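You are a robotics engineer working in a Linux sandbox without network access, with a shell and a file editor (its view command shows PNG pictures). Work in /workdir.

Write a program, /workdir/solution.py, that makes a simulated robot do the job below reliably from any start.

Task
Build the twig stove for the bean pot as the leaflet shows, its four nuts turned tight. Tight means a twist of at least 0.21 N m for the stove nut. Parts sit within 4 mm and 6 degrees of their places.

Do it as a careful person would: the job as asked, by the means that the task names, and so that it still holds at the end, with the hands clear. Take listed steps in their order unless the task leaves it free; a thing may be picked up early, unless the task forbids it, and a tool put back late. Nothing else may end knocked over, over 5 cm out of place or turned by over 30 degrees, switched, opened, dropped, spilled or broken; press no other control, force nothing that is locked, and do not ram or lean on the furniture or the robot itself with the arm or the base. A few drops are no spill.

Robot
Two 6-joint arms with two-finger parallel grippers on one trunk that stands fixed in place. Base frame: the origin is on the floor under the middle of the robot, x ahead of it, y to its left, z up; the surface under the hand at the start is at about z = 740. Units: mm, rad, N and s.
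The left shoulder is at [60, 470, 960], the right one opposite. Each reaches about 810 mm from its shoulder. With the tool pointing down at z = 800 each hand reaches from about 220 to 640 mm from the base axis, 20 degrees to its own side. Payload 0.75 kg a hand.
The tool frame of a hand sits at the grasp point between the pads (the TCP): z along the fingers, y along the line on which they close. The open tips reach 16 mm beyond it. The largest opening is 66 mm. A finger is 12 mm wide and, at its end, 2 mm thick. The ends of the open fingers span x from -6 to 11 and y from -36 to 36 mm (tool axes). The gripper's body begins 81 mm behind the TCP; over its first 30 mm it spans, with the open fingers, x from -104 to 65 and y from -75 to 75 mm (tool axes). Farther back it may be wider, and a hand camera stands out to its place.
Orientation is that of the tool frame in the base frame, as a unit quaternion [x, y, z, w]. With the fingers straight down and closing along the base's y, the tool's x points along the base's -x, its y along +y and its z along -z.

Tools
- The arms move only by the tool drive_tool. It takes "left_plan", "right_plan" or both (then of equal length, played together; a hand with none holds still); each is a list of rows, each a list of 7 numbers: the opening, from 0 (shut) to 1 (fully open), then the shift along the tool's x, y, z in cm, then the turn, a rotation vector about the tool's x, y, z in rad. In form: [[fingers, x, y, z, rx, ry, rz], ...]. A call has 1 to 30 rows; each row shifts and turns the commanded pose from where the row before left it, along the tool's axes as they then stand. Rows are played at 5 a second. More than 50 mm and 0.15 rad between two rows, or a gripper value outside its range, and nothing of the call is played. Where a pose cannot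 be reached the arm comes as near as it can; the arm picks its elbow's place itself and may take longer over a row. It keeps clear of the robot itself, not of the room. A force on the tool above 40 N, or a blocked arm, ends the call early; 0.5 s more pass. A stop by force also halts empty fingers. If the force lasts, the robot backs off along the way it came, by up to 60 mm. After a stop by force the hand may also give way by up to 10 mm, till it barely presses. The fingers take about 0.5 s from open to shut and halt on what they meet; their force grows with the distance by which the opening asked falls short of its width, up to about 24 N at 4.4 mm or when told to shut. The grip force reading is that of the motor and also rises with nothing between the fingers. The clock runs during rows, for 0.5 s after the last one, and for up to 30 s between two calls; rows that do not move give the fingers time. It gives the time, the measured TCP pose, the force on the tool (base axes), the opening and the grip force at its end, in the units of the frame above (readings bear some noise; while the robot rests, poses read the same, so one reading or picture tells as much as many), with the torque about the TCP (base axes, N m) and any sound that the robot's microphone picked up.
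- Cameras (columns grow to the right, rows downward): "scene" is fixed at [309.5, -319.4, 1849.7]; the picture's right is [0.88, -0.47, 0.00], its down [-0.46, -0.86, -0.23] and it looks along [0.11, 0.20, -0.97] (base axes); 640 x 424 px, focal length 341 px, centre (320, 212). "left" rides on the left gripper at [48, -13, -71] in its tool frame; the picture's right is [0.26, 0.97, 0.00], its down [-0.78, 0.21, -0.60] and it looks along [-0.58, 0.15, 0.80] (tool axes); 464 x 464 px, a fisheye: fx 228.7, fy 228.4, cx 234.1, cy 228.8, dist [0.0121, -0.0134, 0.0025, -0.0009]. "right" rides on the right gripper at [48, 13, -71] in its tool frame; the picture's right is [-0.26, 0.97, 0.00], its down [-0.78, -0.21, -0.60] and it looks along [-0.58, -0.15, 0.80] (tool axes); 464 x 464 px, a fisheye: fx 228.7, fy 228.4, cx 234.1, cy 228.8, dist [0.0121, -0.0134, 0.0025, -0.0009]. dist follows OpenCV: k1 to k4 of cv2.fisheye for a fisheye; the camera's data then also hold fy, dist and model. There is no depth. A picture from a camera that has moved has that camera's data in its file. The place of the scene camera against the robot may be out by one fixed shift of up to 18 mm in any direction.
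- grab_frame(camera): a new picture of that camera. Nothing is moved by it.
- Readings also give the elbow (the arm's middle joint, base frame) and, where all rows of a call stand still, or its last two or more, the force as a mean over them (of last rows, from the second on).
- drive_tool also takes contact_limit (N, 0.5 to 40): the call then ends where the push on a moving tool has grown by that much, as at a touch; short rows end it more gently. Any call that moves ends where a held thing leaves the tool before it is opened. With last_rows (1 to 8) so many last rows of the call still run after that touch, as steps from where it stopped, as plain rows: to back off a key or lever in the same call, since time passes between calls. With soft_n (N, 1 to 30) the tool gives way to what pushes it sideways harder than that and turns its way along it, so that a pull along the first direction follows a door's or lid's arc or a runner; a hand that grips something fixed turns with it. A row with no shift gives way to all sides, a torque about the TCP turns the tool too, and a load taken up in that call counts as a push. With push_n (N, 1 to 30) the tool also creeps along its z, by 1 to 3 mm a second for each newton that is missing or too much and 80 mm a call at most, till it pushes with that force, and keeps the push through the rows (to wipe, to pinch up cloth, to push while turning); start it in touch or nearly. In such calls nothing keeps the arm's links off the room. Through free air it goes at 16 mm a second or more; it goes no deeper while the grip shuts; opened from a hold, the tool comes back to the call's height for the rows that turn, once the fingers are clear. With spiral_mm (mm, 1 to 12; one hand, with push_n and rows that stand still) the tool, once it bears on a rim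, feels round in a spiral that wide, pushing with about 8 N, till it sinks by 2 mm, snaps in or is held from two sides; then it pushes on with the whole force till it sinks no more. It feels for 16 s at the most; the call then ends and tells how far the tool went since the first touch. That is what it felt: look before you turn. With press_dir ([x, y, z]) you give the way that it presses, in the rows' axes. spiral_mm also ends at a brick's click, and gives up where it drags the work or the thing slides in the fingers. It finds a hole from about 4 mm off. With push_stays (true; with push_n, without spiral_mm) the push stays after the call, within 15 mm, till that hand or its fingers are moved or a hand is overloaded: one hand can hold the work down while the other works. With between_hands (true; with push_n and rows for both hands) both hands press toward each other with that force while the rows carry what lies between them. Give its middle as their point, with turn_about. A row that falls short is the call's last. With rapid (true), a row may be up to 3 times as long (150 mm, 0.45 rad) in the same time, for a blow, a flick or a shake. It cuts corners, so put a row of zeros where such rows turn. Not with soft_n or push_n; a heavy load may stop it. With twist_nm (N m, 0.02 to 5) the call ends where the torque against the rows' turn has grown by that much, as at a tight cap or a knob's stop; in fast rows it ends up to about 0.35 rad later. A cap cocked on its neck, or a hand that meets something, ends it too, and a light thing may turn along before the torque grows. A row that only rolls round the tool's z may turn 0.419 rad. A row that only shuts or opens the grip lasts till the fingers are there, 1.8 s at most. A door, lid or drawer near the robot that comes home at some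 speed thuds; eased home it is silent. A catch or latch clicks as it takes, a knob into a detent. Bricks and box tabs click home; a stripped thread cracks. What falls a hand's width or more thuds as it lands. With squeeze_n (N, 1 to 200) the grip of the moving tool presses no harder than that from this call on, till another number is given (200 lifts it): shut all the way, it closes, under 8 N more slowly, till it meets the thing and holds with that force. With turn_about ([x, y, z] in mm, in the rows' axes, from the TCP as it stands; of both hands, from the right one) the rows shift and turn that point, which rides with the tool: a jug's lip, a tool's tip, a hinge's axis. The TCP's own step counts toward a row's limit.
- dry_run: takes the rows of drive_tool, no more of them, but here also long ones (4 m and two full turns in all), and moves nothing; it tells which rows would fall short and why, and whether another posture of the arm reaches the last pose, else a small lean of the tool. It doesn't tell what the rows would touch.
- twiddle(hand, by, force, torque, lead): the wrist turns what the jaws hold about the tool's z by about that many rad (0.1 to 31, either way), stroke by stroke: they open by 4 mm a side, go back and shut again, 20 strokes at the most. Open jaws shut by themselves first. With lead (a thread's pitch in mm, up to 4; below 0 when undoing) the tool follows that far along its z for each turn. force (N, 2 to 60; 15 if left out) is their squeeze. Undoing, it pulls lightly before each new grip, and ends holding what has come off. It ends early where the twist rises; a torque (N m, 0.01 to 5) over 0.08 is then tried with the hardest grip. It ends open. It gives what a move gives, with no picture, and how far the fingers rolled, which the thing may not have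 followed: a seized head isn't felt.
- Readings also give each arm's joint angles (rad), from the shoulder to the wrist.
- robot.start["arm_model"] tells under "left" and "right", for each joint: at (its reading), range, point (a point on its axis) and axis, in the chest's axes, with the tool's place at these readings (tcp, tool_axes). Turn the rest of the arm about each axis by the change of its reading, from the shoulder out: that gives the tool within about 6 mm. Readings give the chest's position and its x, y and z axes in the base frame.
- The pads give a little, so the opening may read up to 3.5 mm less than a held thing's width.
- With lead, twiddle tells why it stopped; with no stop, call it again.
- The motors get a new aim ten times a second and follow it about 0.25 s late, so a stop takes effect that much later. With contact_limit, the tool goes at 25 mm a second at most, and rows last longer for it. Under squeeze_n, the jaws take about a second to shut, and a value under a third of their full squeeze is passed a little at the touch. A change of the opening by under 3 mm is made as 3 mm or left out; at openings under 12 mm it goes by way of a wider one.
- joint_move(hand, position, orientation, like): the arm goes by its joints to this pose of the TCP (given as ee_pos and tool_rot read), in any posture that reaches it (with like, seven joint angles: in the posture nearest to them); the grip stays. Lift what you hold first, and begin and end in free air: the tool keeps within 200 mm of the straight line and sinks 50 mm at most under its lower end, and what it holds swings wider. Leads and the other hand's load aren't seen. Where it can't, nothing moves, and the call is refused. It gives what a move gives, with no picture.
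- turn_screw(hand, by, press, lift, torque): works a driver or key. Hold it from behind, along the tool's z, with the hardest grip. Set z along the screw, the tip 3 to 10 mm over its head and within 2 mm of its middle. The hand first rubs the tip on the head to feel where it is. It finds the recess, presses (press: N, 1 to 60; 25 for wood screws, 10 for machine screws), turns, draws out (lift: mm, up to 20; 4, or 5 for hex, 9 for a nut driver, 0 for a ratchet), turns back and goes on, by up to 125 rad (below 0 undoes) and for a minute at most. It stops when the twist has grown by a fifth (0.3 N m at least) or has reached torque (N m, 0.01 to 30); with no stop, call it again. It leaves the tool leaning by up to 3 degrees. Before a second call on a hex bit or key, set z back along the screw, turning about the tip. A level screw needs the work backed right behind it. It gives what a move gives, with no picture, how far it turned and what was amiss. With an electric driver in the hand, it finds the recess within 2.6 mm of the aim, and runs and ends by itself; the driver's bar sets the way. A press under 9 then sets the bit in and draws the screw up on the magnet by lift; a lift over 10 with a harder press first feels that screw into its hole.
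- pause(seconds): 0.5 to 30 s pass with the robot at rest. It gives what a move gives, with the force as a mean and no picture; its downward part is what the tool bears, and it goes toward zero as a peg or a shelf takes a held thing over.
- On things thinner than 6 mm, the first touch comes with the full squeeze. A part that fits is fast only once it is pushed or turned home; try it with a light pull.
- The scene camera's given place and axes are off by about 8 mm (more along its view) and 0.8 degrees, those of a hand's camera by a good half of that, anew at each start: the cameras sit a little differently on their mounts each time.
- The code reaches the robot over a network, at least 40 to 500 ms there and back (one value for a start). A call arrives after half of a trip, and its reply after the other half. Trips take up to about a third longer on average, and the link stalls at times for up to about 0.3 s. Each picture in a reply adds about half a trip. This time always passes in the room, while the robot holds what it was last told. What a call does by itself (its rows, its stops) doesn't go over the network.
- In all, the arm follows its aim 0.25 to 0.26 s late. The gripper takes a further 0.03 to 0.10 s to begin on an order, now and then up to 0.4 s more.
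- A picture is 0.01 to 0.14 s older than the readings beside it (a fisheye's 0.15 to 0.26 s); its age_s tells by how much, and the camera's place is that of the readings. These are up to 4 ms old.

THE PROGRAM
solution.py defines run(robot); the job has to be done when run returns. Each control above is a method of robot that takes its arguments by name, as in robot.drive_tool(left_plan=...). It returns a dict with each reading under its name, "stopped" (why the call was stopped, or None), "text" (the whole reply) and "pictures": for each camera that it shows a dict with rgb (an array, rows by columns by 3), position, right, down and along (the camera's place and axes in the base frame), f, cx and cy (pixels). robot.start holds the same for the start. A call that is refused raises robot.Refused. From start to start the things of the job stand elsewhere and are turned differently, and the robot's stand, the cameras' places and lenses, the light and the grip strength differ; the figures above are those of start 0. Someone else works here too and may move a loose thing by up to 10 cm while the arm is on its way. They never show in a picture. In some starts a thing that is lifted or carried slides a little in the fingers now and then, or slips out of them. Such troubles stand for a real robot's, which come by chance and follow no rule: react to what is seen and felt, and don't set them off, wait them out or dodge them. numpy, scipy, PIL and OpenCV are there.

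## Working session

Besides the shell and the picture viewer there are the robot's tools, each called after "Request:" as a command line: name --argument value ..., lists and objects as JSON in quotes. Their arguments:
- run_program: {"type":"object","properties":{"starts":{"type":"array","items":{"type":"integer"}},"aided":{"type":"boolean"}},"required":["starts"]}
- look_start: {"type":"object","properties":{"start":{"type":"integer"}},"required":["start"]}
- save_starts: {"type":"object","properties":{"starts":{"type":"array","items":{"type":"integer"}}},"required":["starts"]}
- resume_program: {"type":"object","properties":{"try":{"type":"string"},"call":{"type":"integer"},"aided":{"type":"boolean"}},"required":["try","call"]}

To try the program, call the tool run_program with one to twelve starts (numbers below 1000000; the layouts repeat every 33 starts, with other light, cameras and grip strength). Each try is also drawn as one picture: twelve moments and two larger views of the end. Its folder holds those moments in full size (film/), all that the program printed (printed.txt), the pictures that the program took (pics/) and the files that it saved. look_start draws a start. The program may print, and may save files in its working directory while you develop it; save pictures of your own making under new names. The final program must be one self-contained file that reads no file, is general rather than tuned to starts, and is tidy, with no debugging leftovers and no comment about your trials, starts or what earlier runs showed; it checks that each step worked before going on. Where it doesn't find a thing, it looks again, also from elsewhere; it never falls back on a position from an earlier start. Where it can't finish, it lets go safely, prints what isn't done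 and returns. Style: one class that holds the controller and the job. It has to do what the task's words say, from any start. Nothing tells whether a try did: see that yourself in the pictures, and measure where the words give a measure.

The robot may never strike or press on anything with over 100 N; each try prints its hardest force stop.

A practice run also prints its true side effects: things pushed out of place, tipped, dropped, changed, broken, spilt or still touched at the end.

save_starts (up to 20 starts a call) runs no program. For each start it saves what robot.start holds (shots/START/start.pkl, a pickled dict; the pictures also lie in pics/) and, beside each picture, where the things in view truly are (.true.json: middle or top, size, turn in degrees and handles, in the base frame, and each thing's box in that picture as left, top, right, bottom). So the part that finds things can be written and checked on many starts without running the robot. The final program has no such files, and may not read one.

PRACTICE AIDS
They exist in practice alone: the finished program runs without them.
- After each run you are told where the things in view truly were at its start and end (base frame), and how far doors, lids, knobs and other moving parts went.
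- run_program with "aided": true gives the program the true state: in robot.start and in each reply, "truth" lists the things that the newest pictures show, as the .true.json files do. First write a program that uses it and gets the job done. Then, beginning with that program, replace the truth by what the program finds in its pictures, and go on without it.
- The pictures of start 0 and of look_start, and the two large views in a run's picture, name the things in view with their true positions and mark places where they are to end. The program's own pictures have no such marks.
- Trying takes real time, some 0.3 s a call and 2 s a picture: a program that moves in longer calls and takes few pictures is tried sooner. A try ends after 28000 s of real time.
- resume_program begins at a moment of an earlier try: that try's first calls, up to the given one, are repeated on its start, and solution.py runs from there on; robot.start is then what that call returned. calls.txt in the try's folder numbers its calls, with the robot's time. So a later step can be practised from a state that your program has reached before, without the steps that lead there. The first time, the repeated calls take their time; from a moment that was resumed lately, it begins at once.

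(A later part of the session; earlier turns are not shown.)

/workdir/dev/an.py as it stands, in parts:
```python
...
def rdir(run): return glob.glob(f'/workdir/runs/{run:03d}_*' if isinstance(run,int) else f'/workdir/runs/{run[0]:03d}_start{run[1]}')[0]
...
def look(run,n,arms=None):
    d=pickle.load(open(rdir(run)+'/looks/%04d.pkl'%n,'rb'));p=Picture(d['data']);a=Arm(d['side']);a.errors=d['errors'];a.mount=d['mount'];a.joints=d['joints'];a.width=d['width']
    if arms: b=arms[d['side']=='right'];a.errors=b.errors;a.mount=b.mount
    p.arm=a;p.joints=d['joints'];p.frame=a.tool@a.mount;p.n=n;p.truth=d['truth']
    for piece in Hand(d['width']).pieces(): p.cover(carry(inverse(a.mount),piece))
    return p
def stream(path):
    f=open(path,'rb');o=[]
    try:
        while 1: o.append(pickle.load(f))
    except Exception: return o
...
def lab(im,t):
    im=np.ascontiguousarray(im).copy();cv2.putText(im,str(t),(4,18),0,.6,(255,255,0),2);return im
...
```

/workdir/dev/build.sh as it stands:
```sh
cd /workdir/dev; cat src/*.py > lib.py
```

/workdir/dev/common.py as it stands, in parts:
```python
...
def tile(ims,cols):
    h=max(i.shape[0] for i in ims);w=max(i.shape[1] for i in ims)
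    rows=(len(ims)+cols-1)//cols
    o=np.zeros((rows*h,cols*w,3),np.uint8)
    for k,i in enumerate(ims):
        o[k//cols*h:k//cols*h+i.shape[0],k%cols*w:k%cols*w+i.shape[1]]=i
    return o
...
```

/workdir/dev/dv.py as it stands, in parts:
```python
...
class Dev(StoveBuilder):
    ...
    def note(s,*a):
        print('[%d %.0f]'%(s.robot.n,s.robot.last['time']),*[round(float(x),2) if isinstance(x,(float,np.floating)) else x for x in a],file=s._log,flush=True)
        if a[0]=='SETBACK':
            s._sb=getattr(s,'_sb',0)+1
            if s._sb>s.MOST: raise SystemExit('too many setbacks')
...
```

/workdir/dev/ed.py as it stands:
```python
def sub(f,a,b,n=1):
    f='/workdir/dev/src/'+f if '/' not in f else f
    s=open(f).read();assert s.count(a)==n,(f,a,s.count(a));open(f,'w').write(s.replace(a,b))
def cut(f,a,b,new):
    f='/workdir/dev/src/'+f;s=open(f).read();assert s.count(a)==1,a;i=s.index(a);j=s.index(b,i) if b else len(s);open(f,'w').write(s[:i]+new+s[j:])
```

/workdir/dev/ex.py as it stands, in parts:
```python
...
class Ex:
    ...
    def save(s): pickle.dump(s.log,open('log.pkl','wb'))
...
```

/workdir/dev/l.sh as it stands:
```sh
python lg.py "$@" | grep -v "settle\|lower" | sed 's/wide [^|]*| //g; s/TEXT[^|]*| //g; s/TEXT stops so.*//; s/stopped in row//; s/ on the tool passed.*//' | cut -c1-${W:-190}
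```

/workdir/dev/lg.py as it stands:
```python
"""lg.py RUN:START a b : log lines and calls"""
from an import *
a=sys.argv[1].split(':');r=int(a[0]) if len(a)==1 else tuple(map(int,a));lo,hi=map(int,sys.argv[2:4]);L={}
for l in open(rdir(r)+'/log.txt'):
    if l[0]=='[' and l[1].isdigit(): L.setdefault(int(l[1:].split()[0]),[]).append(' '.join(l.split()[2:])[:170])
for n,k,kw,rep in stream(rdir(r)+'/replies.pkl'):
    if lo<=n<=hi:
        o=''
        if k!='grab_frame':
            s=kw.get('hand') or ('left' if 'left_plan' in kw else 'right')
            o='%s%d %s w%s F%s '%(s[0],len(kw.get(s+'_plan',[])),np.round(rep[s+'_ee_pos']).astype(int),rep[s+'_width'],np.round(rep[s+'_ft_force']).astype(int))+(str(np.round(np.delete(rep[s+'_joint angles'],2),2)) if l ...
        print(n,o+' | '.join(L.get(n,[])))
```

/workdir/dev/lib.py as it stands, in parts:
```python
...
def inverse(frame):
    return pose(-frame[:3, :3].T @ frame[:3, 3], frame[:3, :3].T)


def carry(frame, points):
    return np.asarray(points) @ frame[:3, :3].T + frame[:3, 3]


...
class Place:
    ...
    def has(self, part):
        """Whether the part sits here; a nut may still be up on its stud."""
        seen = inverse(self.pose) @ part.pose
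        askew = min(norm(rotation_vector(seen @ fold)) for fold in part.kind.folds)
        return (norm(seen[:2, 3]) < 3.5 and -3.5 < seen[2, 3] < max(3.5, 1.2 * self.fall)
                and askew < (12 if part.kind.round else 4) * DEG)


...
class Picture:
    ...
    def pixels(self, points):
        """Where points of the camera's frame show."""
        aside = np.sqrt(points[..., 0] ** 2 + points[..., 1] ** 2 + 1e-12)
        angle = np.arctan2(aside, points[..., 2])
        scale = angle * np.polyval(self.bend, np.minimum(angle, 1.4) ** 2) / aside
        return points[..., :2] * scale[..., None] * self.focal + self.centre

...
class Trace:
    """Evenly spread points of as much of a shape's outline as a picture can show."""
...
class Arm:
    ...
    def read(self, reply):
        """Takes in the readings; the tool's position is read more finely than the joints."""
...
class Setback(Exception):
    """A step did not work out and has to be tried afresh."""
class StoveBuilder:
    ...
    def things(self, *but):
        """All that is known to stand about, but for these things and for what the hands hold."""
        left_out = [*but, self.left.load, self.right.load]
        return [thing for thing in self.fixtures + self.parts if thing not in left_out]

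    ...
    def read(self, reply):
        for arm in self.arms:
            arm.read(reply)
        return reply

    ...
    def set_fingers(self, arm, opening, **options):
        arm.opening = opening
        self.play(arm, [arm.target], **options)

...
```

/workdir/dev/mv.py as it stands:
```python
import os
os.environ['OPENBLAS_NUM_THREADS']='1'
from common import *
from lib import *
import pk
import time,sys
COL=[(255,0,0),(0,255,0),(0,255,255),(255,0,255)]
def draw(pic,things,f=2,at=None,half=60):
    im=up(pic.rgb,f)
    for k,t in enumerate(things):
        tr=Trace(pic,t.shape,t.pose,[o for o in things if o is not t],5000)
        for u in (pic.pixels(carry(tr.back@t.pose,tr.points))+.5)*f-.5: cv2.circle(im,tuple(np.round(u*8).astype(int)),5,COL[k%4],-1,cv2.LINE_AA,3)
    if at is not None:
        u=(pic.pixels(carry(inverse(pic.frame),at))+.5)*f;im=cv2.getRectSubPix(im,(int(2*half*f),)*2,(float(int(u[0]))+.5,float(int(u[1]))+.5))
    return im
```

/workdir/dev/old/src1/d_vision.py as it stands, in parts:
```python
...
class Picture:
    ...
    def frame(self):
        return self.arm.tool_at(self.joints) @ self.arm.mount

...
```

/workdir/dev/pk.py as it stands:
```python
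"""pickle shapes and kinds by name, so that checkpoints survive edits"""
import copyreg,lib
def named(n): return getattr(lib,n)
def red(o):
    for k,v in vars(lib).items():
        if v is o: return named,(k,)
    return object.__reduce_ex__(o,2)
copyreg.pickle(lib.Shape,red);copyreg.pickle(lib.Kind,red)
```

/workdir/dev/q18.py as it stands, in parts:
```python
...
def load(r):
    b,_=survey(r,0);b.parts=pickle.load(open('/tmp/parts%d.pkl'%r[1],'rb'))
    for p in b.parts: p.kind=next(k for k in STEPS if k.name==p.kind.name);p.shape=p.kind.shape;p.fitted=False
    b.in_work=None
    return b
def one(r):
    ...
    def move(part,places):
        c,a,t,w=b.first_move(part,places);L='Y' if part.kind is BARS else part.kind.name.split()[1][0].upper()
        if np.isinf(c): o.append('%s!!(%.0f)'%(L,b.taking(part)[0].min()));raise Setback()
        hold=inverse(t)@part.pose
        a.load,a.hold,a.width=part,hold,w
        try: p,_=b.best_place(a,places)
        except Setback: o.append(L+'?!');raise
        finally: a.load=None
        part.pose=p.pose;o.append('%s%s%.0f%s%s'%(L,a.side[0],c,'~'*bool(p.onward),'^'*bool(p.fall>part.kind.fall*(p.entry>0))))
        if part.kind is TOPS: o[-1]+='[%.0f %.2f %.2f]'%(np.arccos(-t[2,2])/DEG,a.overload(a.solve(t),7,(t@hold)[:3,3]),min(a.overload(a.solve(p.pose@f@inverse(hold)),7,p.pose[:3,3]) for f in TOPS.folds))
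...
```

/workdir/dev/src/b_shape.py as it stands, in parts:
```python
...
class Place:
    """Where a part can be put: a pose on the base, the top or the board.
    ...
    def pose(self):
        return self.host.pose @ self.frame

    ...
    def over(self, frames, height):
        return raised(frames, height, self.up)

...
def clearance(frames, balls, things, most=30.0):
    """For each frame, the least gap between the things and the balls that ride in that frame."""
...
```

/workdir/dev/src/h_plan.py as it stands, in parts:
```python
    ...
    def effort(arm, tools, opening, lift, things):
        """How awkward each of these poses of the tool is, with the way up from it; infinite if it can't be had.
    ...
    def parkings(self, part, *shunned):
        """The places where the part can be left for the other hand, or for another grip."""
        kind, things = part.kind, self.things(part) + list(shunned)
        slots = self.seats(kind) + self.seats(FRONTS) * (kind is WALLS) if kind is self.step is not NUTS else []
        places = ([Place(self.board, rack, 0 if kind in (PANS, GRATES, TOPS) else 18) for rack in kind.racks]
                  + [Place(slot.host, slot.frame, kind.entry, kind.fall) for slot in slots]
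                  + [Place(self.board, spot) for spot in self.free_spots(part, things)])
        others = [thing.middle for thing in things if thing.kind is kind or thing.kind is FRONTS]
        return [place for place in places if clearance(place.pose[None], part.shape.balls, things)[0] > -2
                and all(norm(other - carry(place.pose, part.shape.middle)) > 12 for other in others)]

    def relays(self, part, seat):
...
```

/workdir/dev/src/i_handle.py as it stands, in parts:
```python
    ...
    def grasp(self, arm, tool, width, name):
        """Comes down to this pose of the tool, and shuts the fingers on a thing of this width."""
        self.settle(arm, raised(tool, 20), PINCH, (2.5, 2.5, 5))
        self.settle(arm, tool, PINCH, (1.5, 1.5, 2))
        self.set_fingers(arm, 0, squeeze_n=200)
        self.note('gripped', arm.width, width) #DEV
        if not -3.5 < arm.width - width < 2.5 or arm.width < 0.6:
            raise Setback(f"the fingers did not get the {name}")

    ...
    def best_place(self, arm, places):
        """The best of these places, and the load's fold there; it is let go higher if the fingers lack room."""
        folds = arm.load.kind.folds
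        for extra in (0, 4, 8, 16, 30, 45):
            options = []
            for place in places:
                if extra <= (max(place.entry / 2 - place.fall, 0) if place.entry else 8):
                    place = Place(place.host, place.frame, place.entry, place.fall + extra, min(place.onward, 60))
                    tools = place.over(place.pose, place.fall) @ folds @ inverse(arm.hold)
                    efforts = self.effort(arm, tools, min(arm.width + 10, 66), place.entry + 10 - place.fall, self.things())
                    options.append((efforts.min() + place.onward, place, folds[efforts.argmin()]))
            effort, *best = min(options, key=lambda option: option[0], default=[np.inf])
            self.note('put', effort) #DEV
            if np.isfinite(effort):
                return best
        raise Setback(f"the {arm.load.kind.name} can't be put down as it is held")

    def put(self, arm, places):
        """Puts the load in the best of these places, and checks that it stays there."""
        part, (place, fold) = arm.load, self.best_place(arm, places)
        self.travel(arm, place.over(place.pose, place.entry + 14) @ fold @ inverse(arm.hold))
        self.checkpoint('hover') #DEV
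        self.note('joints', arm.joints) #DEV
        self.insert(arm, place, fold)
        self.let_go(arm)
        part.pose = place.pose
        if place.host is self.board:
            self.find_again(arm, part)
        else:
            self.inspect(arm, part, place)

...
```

```bash
cd /workdir/dev; cat > /tmp/e.py <<'E'
from ed import sub, cut
f='i_handle.py'
cut(f,'        folds = arm.load.kind.folds\n','    def put(self','''        folds, least, best = arm.load.kind.folds, np.inf, None
        for extra, place in itertools.product((0, 4, 8, 16, 30, 45), places):
            onward = min(place.onward, 60) + 1.5 * extra
            if onward < least and extra <= (max(place.entry / 2 - place.fall, 0) if place.entry else 8):
                place = Place(place.host, place.frame, place.entry, place.fall + extra)
                tools = place.over(place.pose, place.fall) @ folds @ inverse(arm.hold)
                efforts = self.effort(arm, tools, min(arm.width + 10, 66), place.entry + 10 - place.fall, self.things())
                if efforts.min() + onward < least:
                    least, best = efforts.min() + onward, (place, folds[efforts.argmin()])
        self.note('put', least, best and best[0].fall) #DEV
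        if not best:
            raise Setback(f"the {arm.load.kind.name} can't be put down as it is held")
        return best

''')
sub(f,'''        self.set_fingers(arm, 0, squeeze_n=200)
        self.note('gripped', arm.width, width) #DEV''','''        for squeeze in (7, 200):
            self.set_fingers(arm, 0, squeeze_n=squeeze)
        self.note('gripped', arm.width, width, self.robot.last[arm.side + '_finger_force']) #DEV''')
sub('h_plan.py','''        return [place for place in places if clearance(place.pose[None], part.shape.balls, things)[0] > -2
''','''        return [place for place in places
                if not place.has(part) and clearance(place.pose[None], part.shape.balls, things)[0] > -2
''')
s=open('q18.py').read().replace("'~'*bool(p.onward)","'~'*(len(places)>1)");open('q18.py','w').write(s)
E
python - < /tmp/e.py && sh build.sh; F='s/drift[^|]*| //g; s/| drift.*//'; W=250 sh l.sh 53:90 84 112 | grep "hold\|again\|SETB\|move" | sed "$F"; echo;  W=300 sh l.sh 53:90 606 650 | grep "hold\|again\|SETB\|move" | sed "$F"; echo; W=300 sh l.sh 53:72 706 742 | grep "hold\|again\|SETB\|move" | sed "$F"
```

```text
85 hold 17.8 0.87 156 1.84 [ 0.3 -0.1 0.8 0.8 -0.5 0.1] 
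93 hold 17.8 0.86 100 5.51 [ -8.4 -0.6 -2.1 2.5 -45.4 1.5] | in 0 15.43 32.23 [-37.54 24.99 1.03] | SETBACK the pot rest has slid in the fingers
98 hold 17.8 0.85 154 0.45 [-0.3 -0.3 1.7 1. 0.8 0.2] | SETBACK the pot rest has slid in the fingers
103 hold 17.8 0.81 158 0.89 [ 0.3 -0.1 0.9 0.5 -0.1 0.1] 
105 hold 17.8 0.85 158 0.54 [ 0.4 -0.1 0.7 0.4 -0.6 0.1] 
112 hold 17.8 0.77 156 0.54 [ 0.1 -0.1 1.1 0.4 -0.3 0.1] | in 0 6.78 0.35 [ 0.2 -0.32 -0.08]

606 hold 26.9 0.79 240 2.62 [-2.6 0.4 8.1 0.5 5.6 -0.6] | in 2 25.52 0.78 [-0.17 0.23 0.33]
609 hold 26.9 0.8 242 2.94 [-2.5 0.5 8. 0.4 5.5 -0.6] 
617 hold 26.9 0.75 244 3.05 [-2.5 0.4 8. 0.5 5.5 -0.7] | in 3 14.34 0.88 [0.41 0.63 0.46]
621 hold 26.9 0.78 244 3.14 [-2.6 0.5 8.1 0.5 5.5 -0.6] 
630 hold 26.9 0.76 244 3.87 [-2.8 0.5 8.2 0.5 5.4 -0.7] | in 4 9.14 3.95 [ 0.4 0.04 -0.09] | * inserted stove nut 4 9.14 3.95
633 * seated stove nut 0.23 7.35 [ 1.5 -1.6 2.6 5.6 1.5 0. ] | SETBACK the stove nut is not where it was put

709 hold 17.8 0.83 140 10.43 [-2. -0.5 1.2 1.6 1.1 0.3] | put 0.03
711 hold 17.8 0.8 142 3.03 [-0.4 0. -1.9 0.6 -0.5 0.1] 
716 hold 17.8 0.85 140 1.53 [-0.4 -0. -2. 0.7 -0.7 0.1] 
724 hold 17.7 0.83 144 0.87 [-0.8 -0. -0.9 -0.4 0.2 -0.1] | in 0 1.44 0.5 [-1.06 0.79 0.32] | * inserted pot rest 0 1.44 0.5
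727 * seated pot rest 0.67 31.1 [ 2.2 -4.6 7.2 -6.8 -2.5 0.4] | SETBACK the pot rest is not where it was put
739 * found pot rest 0.53 176.0 [ 3.1 -2.8 -3.4 -0.4 -0.5 -1.5] | in seat 0.52 178.0 12.17 | CHECKPOINT fitted pot rest | * move pot rest 0.07 right 1
742 again pot rest 0.82 168.0 0.79 [ 1.5 2.1 -0.8 -0.4 -0.6 0.2]
```

```bash
cd /workdir/dev; F='s/drift[^|]*| //g; s/| drift.*//'; W=250 sh l.sh 53:90 570 606 | grep "hold\|again\|SETB\|move\|gripped" | sed "$F"; cat > zz.py <<'E'
"""zz.py RUN:START:n:K ... : crops round the K-th fit of each look"""
from an import *
A=[];B=[];S=220
for a in sys.argv[1:]:
    *r,n,K=map(int,a.split(':'));r=tuple(r);p=look(r,n);m,sh,T,share=[x for x in stream(rdir(r)+'/marks.pkl') if x[0]==n][K]
    u=p.pixels(carry(T,Trace(p,sh,p.frame@T,[],900).points));c=(u.min(0)+u.max(0))/2;h=(u.max(0)-u.min(0)).max()/2+18;f=S/2/h
    M=np.array([[f,0,S/2-f*c[0]],[0,f,S/2-f*c[1]]]);im=cv2.warpAffine(np.uint8(255*(p.rgb/255.)**.75),M,(S,S),flags=cv2.INTER_CUBIC);A.append(lab(im,n))
    for v in (u-c)*f+S/2: cv2.circle(im,tuple(np.round(v*8).astype(int)),5,COL[0],-1,cv2.LINE_AA,3)
    B.append(lab(im,round(share,2)))
save('a.png',tile(A+B,len(A)));print('drawn')
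E
python zz.py 53:90:85:0 53:90:93:0 53:90:606:0 53:90:630:0 53:90:633:-1 53:72:727:-1 53:70:776:-1
```

```text
571 again stove nut 0.65 260.0 0.11 [-0.4 0.2 -0. -0.4 0.3 0.1]
574 l1 [329 187 770] w26.9 F[-6  6  4] gripped 26.9 27
576 hold 26.9 0.72 252 0.31 [ 0. 0. 1.4 -0. -0. 0. ] | put 0.72
579 hold 26.9 0.79 242 11.11 [-2. 0.4 7.4 0.6 5.6 -0.7] 
582 hold 26.9 0.81 240 3.03 [-2.3 0.5 7.9 0.5 5.6 -0.6] 
590 hold 26.9 0.76 248 3.0 [-2.3 0.5 7.9 0.4 5.6 -0.6] | in 0 13.81 0.79 [0.32 0.09 0.33]
593 hold 26.9 0.79 244 3.27 [-2.5 0.5 8.1 0.5 5.6 -0.7] 
601 hold 26.9 0.78 244 3.74 [-2.6 0.5 8.1 0.5 5.6 -0.7] | in 1 17.35 1.69 [ 0.34 0.53 -0.09]
603 hold 26.9 0.8 240 3.06 [-2.5 0.5 8.1 0.4 5.6 -0.6] 
606 hold 26.9 0.79 240 2.62 [-2.6 0.4 8.1 0.5 5.6 -0.6] | in 2 25.52 0.78 [-0.17 0.23 0.33]
drawn
```

View /workdir/view/a.png

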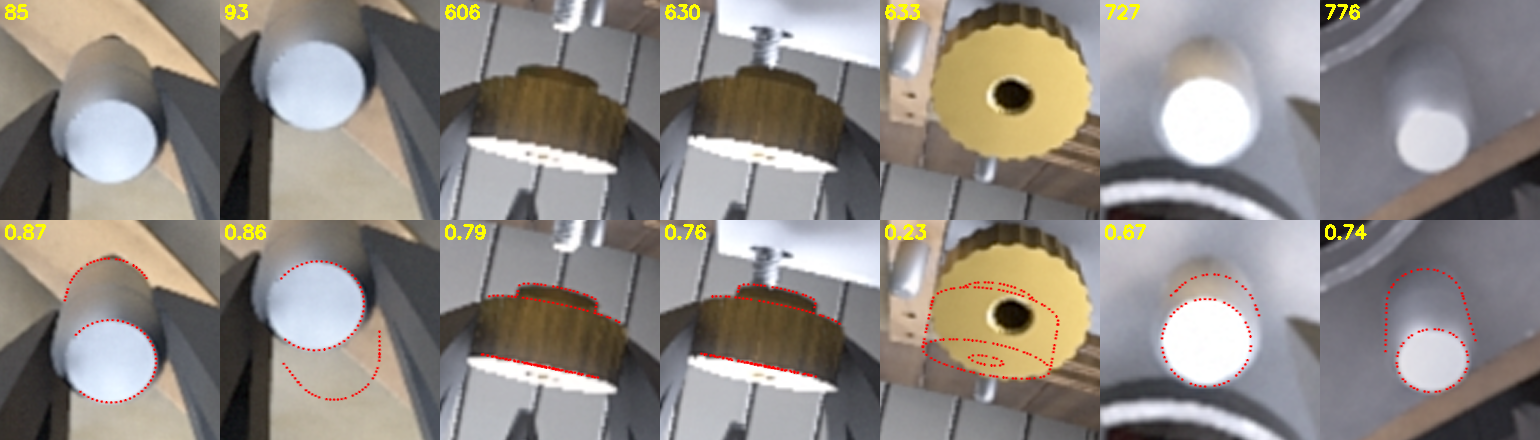

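```bash
cd /workdir/dev; ls; wc -l src/*.py; cat build.sh; cat stub_full.py; cat dv.py
```

```text
__pycache__
an.py
arms10_11.pkl
arms10_2.pkl
arms10_29.pkl
b0.py
b1.pkl
b1.py
build.sh
c1.py
common.py
dv.py
ed.py
ex.py
f1.py
f2.py
geo.py
k1.py
l.sh
lg.py
lib.py
m1.py
m2.py
m3.py
mv.py
old
pk.py
q1.py
q10.py
q11.py
q12.py
q13.py
q14.py
q15.py
q16.py
q17.py
q18.py
q19.py
q2.py
q20.py
q21.py
q22.py
q23.py
q24.py
q25.py
q26.py
q27.py
q28.py
q29.py
q3.py
q30.py
q31.py
q32.py
q33.py
q34.py
q4.py
q5.py
q6.py
q7.py
q8.py
q9.py
s1.py
s2.py
sb.sh
sm.py
src
st.py
stub_full.py
stub_part.py
t0.py
t1.py
tr.py
v.py
z.py
zz.py
   119 src/a_head.py
   207 src/b_shape.py
   154 src/c_parts.py
   286 src/d_vision.py
   140 src/d_wsearch.py
   233 src/e_arm.py
    59 src/f_calib.py
   259 src/g_robot.py
   113 src/h_find.py
   142 src/h_plan.py
   272 src/i_handle.py
   188 src/j_job.py
  2172 total
cd /workdir/dev; cat src/*.py > lib.py
import sys,time
sys.path.insert(0,'/workdir/dev')
from dv import *
import lib
lib.print=lambda *a:None
Dev.MOST=12
def run(robot):
    try: Dev(robot).build()
    except SystemExit as x: print(x)
"""development wrapper: logging, checkpoints"""
import os
os.environ['OPENBLAS_NUM_THREADS']='1'
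import pickle,time,sys,traceback
import numpy as np
np.set_printoptions(precision=2,suppress=True,linewidth=200)
from lib import *
import pk
class Tap:
    def __init__(s,robot): s._r=robot;s.start=robot.start;s.Refused=robot.Refused;s.n=0;s.last=robot.start;s.truth=robot.start.get('truth');s.f=open('replies.pkl','wb');s.data=None
    def __getattr__(s,k):
        def call(**kw):
            s.n+=1;r=getattr(s._r,k)(**kw)
            if 'left_ee_pos' in r: s.last=r
            if r.get('truth'): s.truth=r['truth']
            if k=='grab_frame': s.data=list(r['pictures'].values())[0]
            pickle.dump((s.n,k,kw,{a:b for a,b in r.items() if a!='pictures'}),s.f);s.f.flush()
            return r
        return call
def extra(r):
    return ' / '.join(l for l in r['text'].split('\n') if not l.startswith(('time:','chest','left_','right_')) and 'joints allow' not in l)
class Dev(StoveBuilder):
    def __init__(s,robot):
        s._log=open('log.txt','w');s._np=0;os.makedirs('looks',exist_ok=True);s._mv=open('moves.pkl','wb');s._mk=open('marks.pkl','wb')
        super().__init__(Tap(robot))
    def note(s,*a):
        print('[%d %.0f]'%(s.robot.n,s.robot.last['time']),*[round(float(x),2) if isinstance(x,(float,np.floating)) else x for x in a],file=s._log,flush=True)
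        if a[0]=='SETBACK':
            s._sb=getattr(s,'_sb',0)+1
            if s._sb>s.MOST: raise SystemExit('too many setbacks')
    MOST=7
    def say(s,*a): s.note('*',*a)
    def keep(s,p):
        p.n=s.robot.n
        pickle.dump(dict(data=s.robot.data,side=p.arm.side,joints=p.joints,width=p.arm.width,errors=p.arm.errors,mount=p.arm.mount,truth=s.robot.truth),open('looks/%04d.pkl'%s.robot.n,'wb'))
    def mark(s,p,shape,m):
        pickle.dump((p.n,shape,inverse(p.frame)@m.pose,m.share),s._mk);s._mk.flush()
    def read(s,r):
        super().read(r)
        pickle.dump((s.robot.n,[(a.command,a.joints,a.lead,a.width,a.force) for a in s.arms]),s._mv);s._mv.flush()
        if s.robot.n and extra(r): s.note('TEXT',extra(r))
        return r
    def checkpoint(s,name):
        pickle.dump({k:v for k,v in s.__dict__.items() if k[0]!='_' and k!='robot'},open('ck_%d.pkl'%s.robot.n,'wb'));s.note('CHECKPOINT',name)
    def restore(s,path):
        s.__dict__.update(pickle.load(open('/workdir/runs/'+path,'rb')));s.robot.n=int(path.split('_')[-1][:-4]);s.read(s.robot.start)
        for a in s.arms:
            if not hasattr(a,'target'): a.target=a.joints;a.trim=np.zeros(3);a.lead=np.zeros(6)

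    def go_on(s,upto=None):
        todo=[k for k in STEPS[:upto] for _ in range(len(k.seats)-sum(p.fitted for p in s.parts if p.kind is k))]
        print([k.name for k in s.assemble(todo)]);s.persist(s.finish,4)
```

```bash
cd /workdir/dev; cat src/i_handle.py
```

```text
    # ---- taking and putting

    def find_again(self, arm, part):
        """Measures the pose of a loose part anew from close by.

        Sheets show edge on and are easily mistaken. The grate also fits when it is out by one bar.
        """
        picture = self.look(arm)
        if part.kind in SHEETS:
            match = self.locate(picture, part, part.pose, doubt((3, 2, 2.5), (1.5, 0.5, 1)))
        else:
            spread = doubt((4, 4, 2), (1.5, 1.5, 5) if part.kind.small else (1, 1, 2), inverse(part.pose) @ pose(part.middle))
            match = self.locate(picture, part, part.pose, spread, part.pose)
            if part.kind is GRATES:
                match = max((self.locate(picture, part, match.pose @ pose(Y * bars * BAR_PITCH), spread / 4)
                             for bars in (-1, 1, 0)), key=merit)
        self.note('again', part.kind.name, match.share, match.length, match.surprise, show(inverse(part.pose) @ match.pose)) #DEV
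        if match.share < 0.46 - 0.01 * self.setbacks:
            raise Setback(f"the {part.kind.name} is not where it was")
        part.pose = match.pose

    def check_hold(self, arm, picture, turn=5):
        """Measures how the hand holds its load, unless it is hidden; it may slide and turn (degrees) between the pads."""
        part, pinch = arm.load, arm.grip @ pose(PINCH)
        loose = part.kind is TOPS
        slips = [to_change(pose(-PINCH) @ arm.hold @ pinch) * [1, 0, 1, loose, 1, loose]]
        slips += [slips[0] - np.r_[depth * Z, 0 * Z] for depth in (12, 25, 40) if depth < part.shape.middle[2]]
        slips += [np.r_[0 * Y, angle * DEG * Y] for angle in (-40, -20, 0, 20, 40) if self.setbacks]
        guesses = [arm.tool @ pose(PINCH) @ from_change(slip) @ inverse(pinch) for slip in slips]
        spread = doubt((2.5, 0.4, 2.5), (4, 5, 3) if loose else (0.6, turn, 0.6), pinch)
        match = self.locate(picture, part, guesses[0], spread, *guesses)
        if part.kind.small:
            unmoved = self.locate(picture, part, part.pose, spread / 16)
            match = unmoved if unmoved.share > match.share - 0.05 else match
        self.note('hold', arm.width, match.share, int(match.length), match.surprise, show(pose(-PINCH) @ inverse(arm.tool) @ match.pose @ pinch)) #DEV
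        if match.length < 100:
            return
        if match.share < 0.3:
            raise Setback(f"the {part.kind.name} does not sit in the hand as it did")
        part.pose, arm.hold = match.pose, inverse(arm.tool) @ match.pose

    def sight(self, picture, place):
        """The pose of the place as the picture shows it, by its host or, if that is hidden, by the board."""
        for mark in (place.host, self.board):
            match = self.drift(picture, mark)
            if match.length > 300 and match.share > 0.4:
                return match.pose @ inverse(mark.pose) @ place.pose
            if match.length > 300 and mark is not self.board:
                raise Setback("the stove is not where it was")
        return place.pose

    def inspect(self, arm, part, place):
        """Checks that the part is in its place; gives the place's pose as the arm sees it, and the part's offset."""
        picture, play = self.look(arm), 3.5 * (part.kind is NUTS)
        frame = self.sight(picture, place)
        spread = doubt((1.5, 1.5, 1.5 + play / 2), 3 if part.kind.small else 0.5, pose(part.shape.middle))
        match = Fit([picture], part.shape, frame @ pose(play * Z), spread, self.screens(picture, part)).best()
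        self.mark(picture, part.shape, match) #DEV
        self.say('seated', part.kind.name, match.share, match.surprise, show(inverse(frame) @ match.pose)) #DEV
        if not place.bears_out(match):
            raise Setback(f"the {part.kind.name} is not where it was put")
        return frame, carry(inverse(frame), match.pose[:3, 3])

    def grasp(self, arm, tool, width, name):
        """Comes down to this pose of the tool, and shuts the fingers on a thing of this width."""
        self.settle(arm, raised(tool, 20), PINCH, (2.5, 2.5, 5))
        self.settle(arm, tool, PINCH, (1.5, 1.5, 2))
        for squeeze in (7, 200):
            self.set_fingers(arm, 0, squeeze_n=squeeze)
        self.note('gripped', arm.width, width, self.robot.last[arm.side + '_finger_force']) #DEV
        if not -3.5 < arm.width - width < 2.5 or arm.width < 0.6:
            raise Setback(f"the fingers did not get the {name}")

    def take(self, arm, part, tool, width):
        """Grips the part at this pose of the tool and lifts it clear."""
        lift, grip = self.depth(part) + 12, inverse(part.pose) @ tool
        self.travel(arm, raised(tool, 28), min(width + 2 * part.kind.gape, 66))
        self.find_again(arm, part)
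        if far_apart(tool, part.pose @ grip):
            raise Setback(f"the {part.kind.name} has moved")
        self.grasp(arm, part.pose @ grip, width, part.kind.name)
        arm.load, arm.grip, arm.hold = part, grip, inverse(arm.tool) @ part.pose
        self.slide(arm, raised(arm.tool, lift), 6, rest=1)
        self.check_hold(arm, self.look(arm))

    def aim(self, arm, place, fold, turn=2):
        """The tool's pose that has the load in its place, by a fresh look."""
        picture = self.look(arm)
        self.check_hold(arm, picture, turn)
        return self.sight(picture, place) @ fold @ inverse(arm.hold)

    @staticmethod
    def astray(arm, place, tool):
        """How far the load's foot is above its place, at the most, and how far it is beside it."""
        (x0, y0, z0), (x1, y1, _) = arm.load.shape.bounds
        foot = carry(arm.hold, [(0, 0, 0)] if arm.load.kind.round else list(itertools.product((x0, x1), (y0, y1), [z0])))
        misses = carry(arm.tool, foot) - carry(tool, foot)
        return (misses @ place.up).max(), norm(np.cross(misses, place.up)).max()

    def lower(self, arm, place, tool, start, end):
        """Lowers the load from one height over its place to another; if it meets something, rubs it round on that."""
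        def offset():
            return carry(arm.tool, arm.hold[:3, 3]) - carry(tool, arm.hold[:3, 3])

        for wanted in np.arange(start - 3, end - 9, -3):
            self.slide(arm, place.over(tool, wanted))
            height = offset() @ place.up
            self.note('lower', wanted, -offset(), arm.force) #DEV
            if height < end + 1.5:
                return
            if height < wanted + 6:
                arm.trim = np.clip(arm.trim + 0.5 * (height * place.up - offset()), -9, 9)
                continue
            if place.entry:
                self.rub(arm, place.over(tool, height - 6))
            if not end + 1.5 < offset() @ place.up < height - 3.5:
                return

    def rub(self, arm, tool):
        """Moves round this pose of the tool in a spiral."""
        shares = np.linspace(0, 1, 28)
        spiral = np.interp(shares, (0, 0.75, 1), (1, 4, 0)) * np.exp(7j * np.pi * shares)
        shifts = np.c_[spiral.real, spiral.imag, 0 * shares] + arm.trim
        self.play(arm, [arm.solve(arm.leaned(pose(shift) @ tool)) for shift in shifts], rest=1)
        self.note('rubbed', (tool - arm.tool)[:3, 3], arm.force) #DEV

    def insert(self, arm, place, fold):
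        """Brings the load down into its place: first a little way in, and if it got there, all the way."""
        planned, entered = inverse(arm.hold), 0.9 * place.entry - 2
        tool = self.aim(arm, place, fold, 5)
        for attempt in range(5):
            if far_apart(planned, inverse(arm.hold)):
                raise Setback(f"the {arm.load.kind.name} has slid in the fingers")
            self.settle(arm, place.over(tool, place.entry + 8), arm.hold[:3, 3], (1.2, 1.2, 4))
            tool = self.aim(arm, place, fold, 5 if attempt else 2)
            self.lower(arm, place, tool, place.entry + 8, max(entered - 6 - place.entry / 25, place.fall))
            tool = self.aim(arm, place, fold)
            height, aside = self.astray(arm, place, tool)
            self.note('in', attempt, height, aside, rotation_vector(tool @ inverse(arm.tool)) / DEG) #DEV
            if place.fall + 2.5 < height < entered and aside < (5.5 + attempt / 2 if arm.load.kind in SHEETS else 9):
                self.slide(arm, place.over(tool, min(place.fall + 9, height)), 5)
                self.lower(arm, place, tool, min(place.fall + 9, height), place.fall)
                tool = self.aim(arm, place, fold)
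                height, aside = self.astray(arm, place, tool)
                self.note('down', attempt, height, aside, rotation_vector(tool @ inverse(arm.tool)) / DEG) #DEV
            if height < place.fall + (4 + place.entry / 25 if place.entry else 11) and aside < 9:
                self.say('inserted', arm.load.kind.name, attempt, height, aside) #DEV
                return
        raise Setback(f"the {arm.load.kind.name} does not go into its place")

    def withdraw(self, arm):
        self.play(arm, self.pace(arm, arm.rise(arm.target, arm.tool_at(arm.target)[2, 3] + 38), 8), rest=1)

    def let_go(self, arm):
        """Opens the fingers a little, if they are shut, and draws them up."""
        arm.load = None
        if not arm.opening:
            self.set_fingers(arm, min(max(arm.width + 11, 14), 66))
        self.withdraw(arm)

    def best_place(self, arm, places):
        """The best of these places, and the load's fold there; it is let go higher if the fingers lack room."""
        folds, least, best = arm.load.kind.folds, np.inf, None
        for extra, place in itertools.product((0, 4, 8, 16, 30, 45), places):
            onward = min(place.onward, 60) + 1.5 * extra
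            if onward < least and extra <= (max(place.entry / 2 - place.fall, 0) if place.entry else 8):
                place = Place(place.host, place.frame, place.entry, place.fall + extra)
                tools = place.over(place.pose, place.fall) @ folds @ inverse(arm.hold)
                efforts = self.effort(arm, tools, min(arm.width + 10, 66), place.entry + 10 - place.fall, self.things())
                if efforts.min() + onward < least:
                    least, best = efforts.min() + onward, (place, folds[efforts.argmin()])
        self.note('put', least, best and best[0].fall) #DEV
        if not best:
            raise Setback(f"the {arm.load.kind.name} can't be put down as it is held")
        return best

    def put(self, arm, places):
        """Puts the load in the best of these places, and checks that it stays there."""
        part, (place, fold) = arm.load, self.best_place(arm, places)
        self.travel(arm, place.over(place.pose, place.entry + 14) @ fold @ inverse(arm.hold))
        self.checkpoint('hover') #DEV
        self.note('joints', arm.joints) #DEV
        self.insert(arm, place, fold)
        self.let_go(arm)
        part.pose = place.pose
        if place.host is self.board:
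            self.find_again(arm, part)
        else:
            self.inspect(arm, part, place)

    def move(self, part, places):
        """Takes the part, unless a hand has it already, and puts it in the best of these places."""
        self.in_work, arm = part, self.holder(part)
        if arm is None:
            effort, arm, tool, width = self.first_move(part, places)
            self.say('move', part.kind.name, effort, arm.side, len(places)) #DEV
            if np.isinf(effort):
                raise Setback(f"no hand can take the {part.kind.name} to its place")
            self.take(arm, part, tool, width)
        self.put(arm, places)

    # ---- turning the nuts

    def stroke(self, seat):
        """The arm and the tool's poses for the best clockwise stroke about the stud of this seat."""
        options = []
        for arm, grip in itertools.product(self.arms, NUTS.grips[NUTS.grips[:, 2, 2] < -0.6]):
            tools = seat.over(seat.pose, 2) @ spins(36)[::-1] @ grip
            efforts = self.effort(arm, tools.copy(), 42, 25, self.things(*self.loose(NUTS)))
            for count in (4, 6, 8, 10, 12, 15, 20, 29):
                arcs = (np.arange(36)[:, None] + np.arange(count)) % 36
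                arc = arcs[efforts[arcs].max(1).argmin()]
                options.append((efforts[arc].max() + 3 * (1 + grip[2, 2]) + 15 / count, arm, tools[arc]))
        effort, arm, tools = min(options, key=lambda option: option[0])
        self.say('stroke', effort, arm.side, len(tools), np.arccos(-tools[0, 2, 2]) / DEG) #DEV
        if np.isinf(effort):
            raise Setback("no hand can turn the nut")
        return arm, tools

    def roll(self, arm, tools, opening, stride, **options):
        """Sets the fingers and takes the tool through these poses; tells whether a limit of twist ended that."""
        arm.opening = opening
        path = self.pace(arm, [arm.target, *arm.solve(pose(arm.trim) @ tools)], stride)
        stopped = self.play(arm, [arm.target, *path], **options)
        if not opening and not 20 < arm.width < 31:
            raise Setback("the fingers did not get the nut on its stud")
        return stopped

    def wrench(self, arm, tools):
        """Turns on in small steps, till the fingers have slipped over a corner of the nut if that is fast.

        Gives the greatest twist beyond that of the wrist's own friction.
        """
        steps, twists = between(tools[0], tools[3], np.linspace(0, 1.5, 10)), []
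        self.roll(arm, steps[:2], 42, 30, rest=3)
        idle = max(arm.twist, 0)
        for step in steps[2:, None]:
            self.roll(arm, step, 0, 30, rest=2)
            twists.append(arm.twist - idle)
        self.say('wrench', arm.side, idle, np.array(twists), arm.width, self.robot.last[arm.side + '_finger_force']) #DEV
        return max(twists)

    def tighten(self, nut, seat):
        """Turns the nut down in quick strokes till it bites, and then wrenches it tight."""
        arm, tools = self.stroke(seat)
        self.travel(arm, seat.over(tools[0], 25), 42)
        frame, offset = self.inspect(arm, nut, seat)
        tools = frame @ pose(offset * [1, 1, 0]) @ inverse(seat.pose) @ tools
        self.settle(arm, tools[0], PINCH, (2, 2, 2))
        down = offset[2] < 1.5
        for _ in range(int(36 * (max(offset[2], 0) + 1.5) / (len(tools) - 1)) + 8):
            if down:
                twist, done = self.wrench(arm, tools), 3
                if twist > TIGHT + 0.04 - 0.02 * min(self.setbacks, 6):
                    self.let_go(arm)
                    if self.inspect(arm, nut, seat)[1][2] > 3 + self.setbacks / 4:
                        raise Setback("the nut binds before it is down")
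                    if twist < TIGHT:
                        print(f"Not sure to be tight: the fingers slip on a nut at {twist:.2f} N m.")
                    return
                down = twist > 0.6 * TIGHT
            else:
                down = self.roll(arm, tools, 0, 105, rapid=True, twist_nm=TIGHT + 0.04)
                done = norm(arm.solve(tools) - arm.joints).argmin()
                self.note('stroked', down, done, arm.width, arm.twist) #DEV
                if down:
                    self.swing(arm, arm.target)
            self.roll(arm, tools[done::-1], 42, 125, rapid=True)
            miss = carry(tools[0], PINCH) - carry(arm.tool, PINCH)
            self.note('    back', miss) #DEV
            arm.trim = np.clip(arm.trim + 0.3 * miss, -9, 9)
        raise Setback("the nut does not get tight")
```

```bash
cd /workdir/dev; cat src/j_job.py
```

```text
    # ---- getting the base within reach

    def dragged(self, pinch, step, count):
        """The base's poses while this point of it is dragged by so many steps; it swerves like a trailer."""
        frames = [self.base.pose]
        for _ in range(count):
            point, centre = carry(frames[-1], [pinch, -18 * X]) * [1, 1, 0]
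            swerve = np.cross(point - centre, step) / (98 ** 2 + norm(point - centre) ** 2)
            frames.append(pose(point + step) @ turned(swerve) @ pose(-point) @ frames[-1])
        return np.array(frames[1:])

    def remoteness(self, frame):
        """By how much a base at this pose is too far ahead, and too far for the left arm to carry the top there."""
        return np.maximum([max(frame[0, 3] - 445, (frame @ BARS.seats[0])[0, 3] - 430),
                           norm((frame[:3, 3] - self.left.shoulder)[:2]) - 648], 0)

    def haul(self):
        """The best way to drag the base within reach: its poses on the way, the arm, the tool's pose, its shift,
        and the grip's width. None if there is little to gain."""
        things = self.things(*self.stove(), *self.loose(NUTS, RESTS, BARS))
        options = []
        for (grips, width), angle in itertools.product(BASE_GRIPS, range(80, 181, 10)):
            step = 10 * rotation(Z * angle * DEG)[:, 0]
            frames = self.dragged(carry(grips[0], PINCH), step, 18)
            borne = carry_all(inverse(self.board.pose) @ frames, FEET)[..., 0].min(1) > BOARD.bounds[0, 0] + 5
            able = np.cumprod(borne & (clearance(frames, BASE.balls, things) > 6))
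            for count in np.flatnonzero(able) + 1:
                gain = (self.remoteness(self.base.pose) - self.remoteness(frames[count - 1])) @ (1, 3)
                swerve = norm(rotation_vector(frames[count - 1] @ inverse(self.base.pose)))
                if gain > 25:
                    options.append((count + 20 * swerve - gain, frames[:count], grips, count * step, width))
        for _, frames, grips, way, width in sorted(options, key=lambda option: option[0])[:150]:
            tools = np.array([self.base.pose @ grips] * 2)
            efforts = np.array([self.effort(arm, pose(way) @ some, width + 18, 28, things)
                                + self.effort(arm, some, width + 18, 28, things + self.stove())
                                + 25 * (1 - np.abs(some[:, :3, 1] @ unit(way)))
                                + np.abs(np.cross(some[:, :3, 3] - arm.shoulder, unit(way))[:, 2]) / 100
                                for arm, some in zip(self.arms, tools)])
            side, grip = np.unravel_index(efforts.argmin(), efforts.shape)
            if efforts.min() < 14:
                self.say('haul', way.round(), efforts.min(), side, carry(grips[0], PINCH).round(), show(frames[-1])[[0, 1, 5]]) #DEV
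                return frames, self.arms[side], tools[side, grip], way, width
        return None

    def set_aside(self, part, *shunned):
        """Puts the part clear of the shunned things; best upright, and off the middle, where parts change hands."""
        places = self.parkings(part, *shunned)
        for place in places:
            place.onward = (self.putting(part, place, *shunned).min() + 3 * (1 - place.pose[2, 2])
                            + 3 * (abs(place.pose[1, 3]) < 165))
        self.move(part, places)

    def make_room(self, frames):
        """Sets aside the small parts that the base would run into on its way, or that the stove would hem in."""
        sweep = [Thing(STOVE, frame) for frame in frames[::-3]]
        for part in self.loose(NUTS, RESTS, BARS):
            gap = clearance(part.pose[None], part.shape.balls, sweep, 100.0)[0]
            if (self.holder(part) or gap < 14 * (len(frames) > 1)
                    or gap < 100 and self.taking(part, sweep[0])[0].min() > self.taking(part)[0].min() + 3):
                self.set_aside(part, *sweep)

    def drag(self, arm, tool, way, width):
        """Takes the base at this pose of the tool, and shifts the tool by this way."""
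        self.in_work, grip = self.base, inverse(self.base.pose) @ tool
        self.travel(arm, raised(tool, 28), width + 18)
        self.grasp(arm, self.sight(self.look(arm), Place(self.base, grip)), width, "base")
        start, gone = arm.tool, np.zeros(3)
        strain = 0.09 * np.sign(arm.solve(pose(way) @ start) - arm.joints) * np.eye(6)[0]
        self.play(arm, self.pace(arm, [arm.target, arm.target + strain], 12))
        for share in np.minimum(np.arange(13, norm(way) + 50, 13) / norm(way), 1):
            goal = arm.solve(pose(share * way) @ start) + arm.target - arm.joints
            self.play(arm, self.pace(arm, [arm.target, np.clip(goal, arm.joints - 0.16, arm.joints + 0.16)], 8))
            step = (arm.tool - start)[:3, 3] * [1, 1, 0] - gone
            self.shift_stove(self.dragged(carry(grip, PINCH), step, 1)[0] @ inverse(self.base.pose))
            gone += step
            self.note('drawn', (arm.tool - start)[:3, 3], arm.width, (arm.target - arm.joints)[:3]) #DEV
            if (way - gone) @ unit(way) < 4:
                break
        self.play(arm, self.pace(arm, [arm.target, arm.joints], 12))
        self.let_go(arm)
        self.find_stove()
        self.in_work = None

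    def arrange(self):
        """Gets the base within reach, and clears the room around it.

        Where the ash pan or the grate would bar its way, the base stays until they are in it.
        """
        for _ in range(3):
            frames, *pull = self.haul() or [[self.base.pose]]
            if self.step is PANS and self.remoteness(frames[-1])[1] > 15:
                return
            self.make_room(frames)
            if not pull:
                return
            self.drag(*pull)

    # ---- the job

    def fit_next(self):
        """Fits one more part of the present step."""
        kind = self.step
        if not self.loose(kind):
            self.search([kind] * len(self.vacant(kind)), [], 4)
        if not self.loose(kind):
            raise Setback(f"no {kind.name} was found")
        part, seat = self.next_pair(self.loose(kind), self.vacant(kind))
        self.in_work = part
        for _ in range(4):
            if not seat.has(part):
                direct = not self.holder(part) and self.first_move(part, [seat])[0] < 1.5 * RELAY_EFFORT
                self.move(part, [seat] if direct else self.relays(part, seat))
        if not seat.has(part):
            raise Setback(f"the {kind.name} gets no nearer to its place")
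        if kind is NUTS:
            self.checkpoint('nut on') #DEV
            self.tighten(part, seat)
        part.pose, part.fitted, self.in_work = seat.pose, True, None
        self.checkpoint('fitted ' + kind.name) #DEV

    def recover(self):
        """Gets the hands free after a setback, and looks where the work is now."""
        for arm in self.arms:
            if not arm.parked:
                self.play(arm, self.pace(arm, [arm.target, arm.joints], 12), rest=2)
                seats = self.seats(self.step) if arm.load and arm.load.kind is self.step else []
                if arm.load and arm.width > 0.6 and not any(seat.guides(arm.load) for seat in seats):
                    self.withdraw(arm)
                else:
                    self.let_go(arm)
                self.swing(arm, arm.target)
        work = self.in_work
        if work and self.off_stove(work) < 60:
            self.find_stove()
        if work in self.parts and not self.holder(work):
            self.find_part(work)

    def persist(self, action, tries):
        """Does a piece of the job, afresh after each setback; tells whether it came off."""
        for self.setbacks in range(tries):
            try:
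                if self.setbacks:
                    self.recover()
                action()
                return True
            except (Setback, self.robot.Refused) as setback:
                self.note('SETBACK', setback) #DEV
                print(f"Setback: {setback}")
        return False

    def finish(self):
        """Puts down what a hand may still hold, and takes both hands clear."""
        self.in_work = None
        for arm in self.arms:
            if arm.load and not self.setbacks:
                self.put(arm, [Place(place.host, place.frame, place.entry, place.fall, 0.0)
                               for place in self.parkings(arm.load)])
            elif arm.load:
                tools = np.array([raised(arm.tool, -drop) for drop in range(0, 400, 2)])
                self.slide(arm, tools[np.argmax(clearance(tools, arm.balls(), self.things()) < 2)], 6)
                self.let_go(arm)
            self.park(arm)

    def build(self):
        """Does the whole job, and prints how it ended."""
        undone = [kind for kind in STEPS for _ in kind.seats]
        if self.persist(self.get_bearings, 3):
            self.checkpoint('searched') #DEV
            undone = self.assemble(undone)
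        self.persist(self.finish, 4)
        print(f"Not fitted: {', '.join(kind.name for kind in undone)}." if undone else "The stove is built.")

    def assemble(self, kinds):
        """Fits such parts in turn, till one fails; gives the kinds of those that are left."""
        for index, self.step in enumerate(kinds):
            if self.step in (PANS, BRICKS) and len(self.vacant(BRICKS)) == 3:
                if not self.persist(self.arrange, 8):
                    self.persist(self.recover, 2)
                    self.persist(self.finish, 3)
                self.checkpoint('drawn') #DEV
            if not self.persist(self.fit_next, 8):
                return kinds[index:]
        return []


def run(robot):
    StoveBuilder(robot).build()
```

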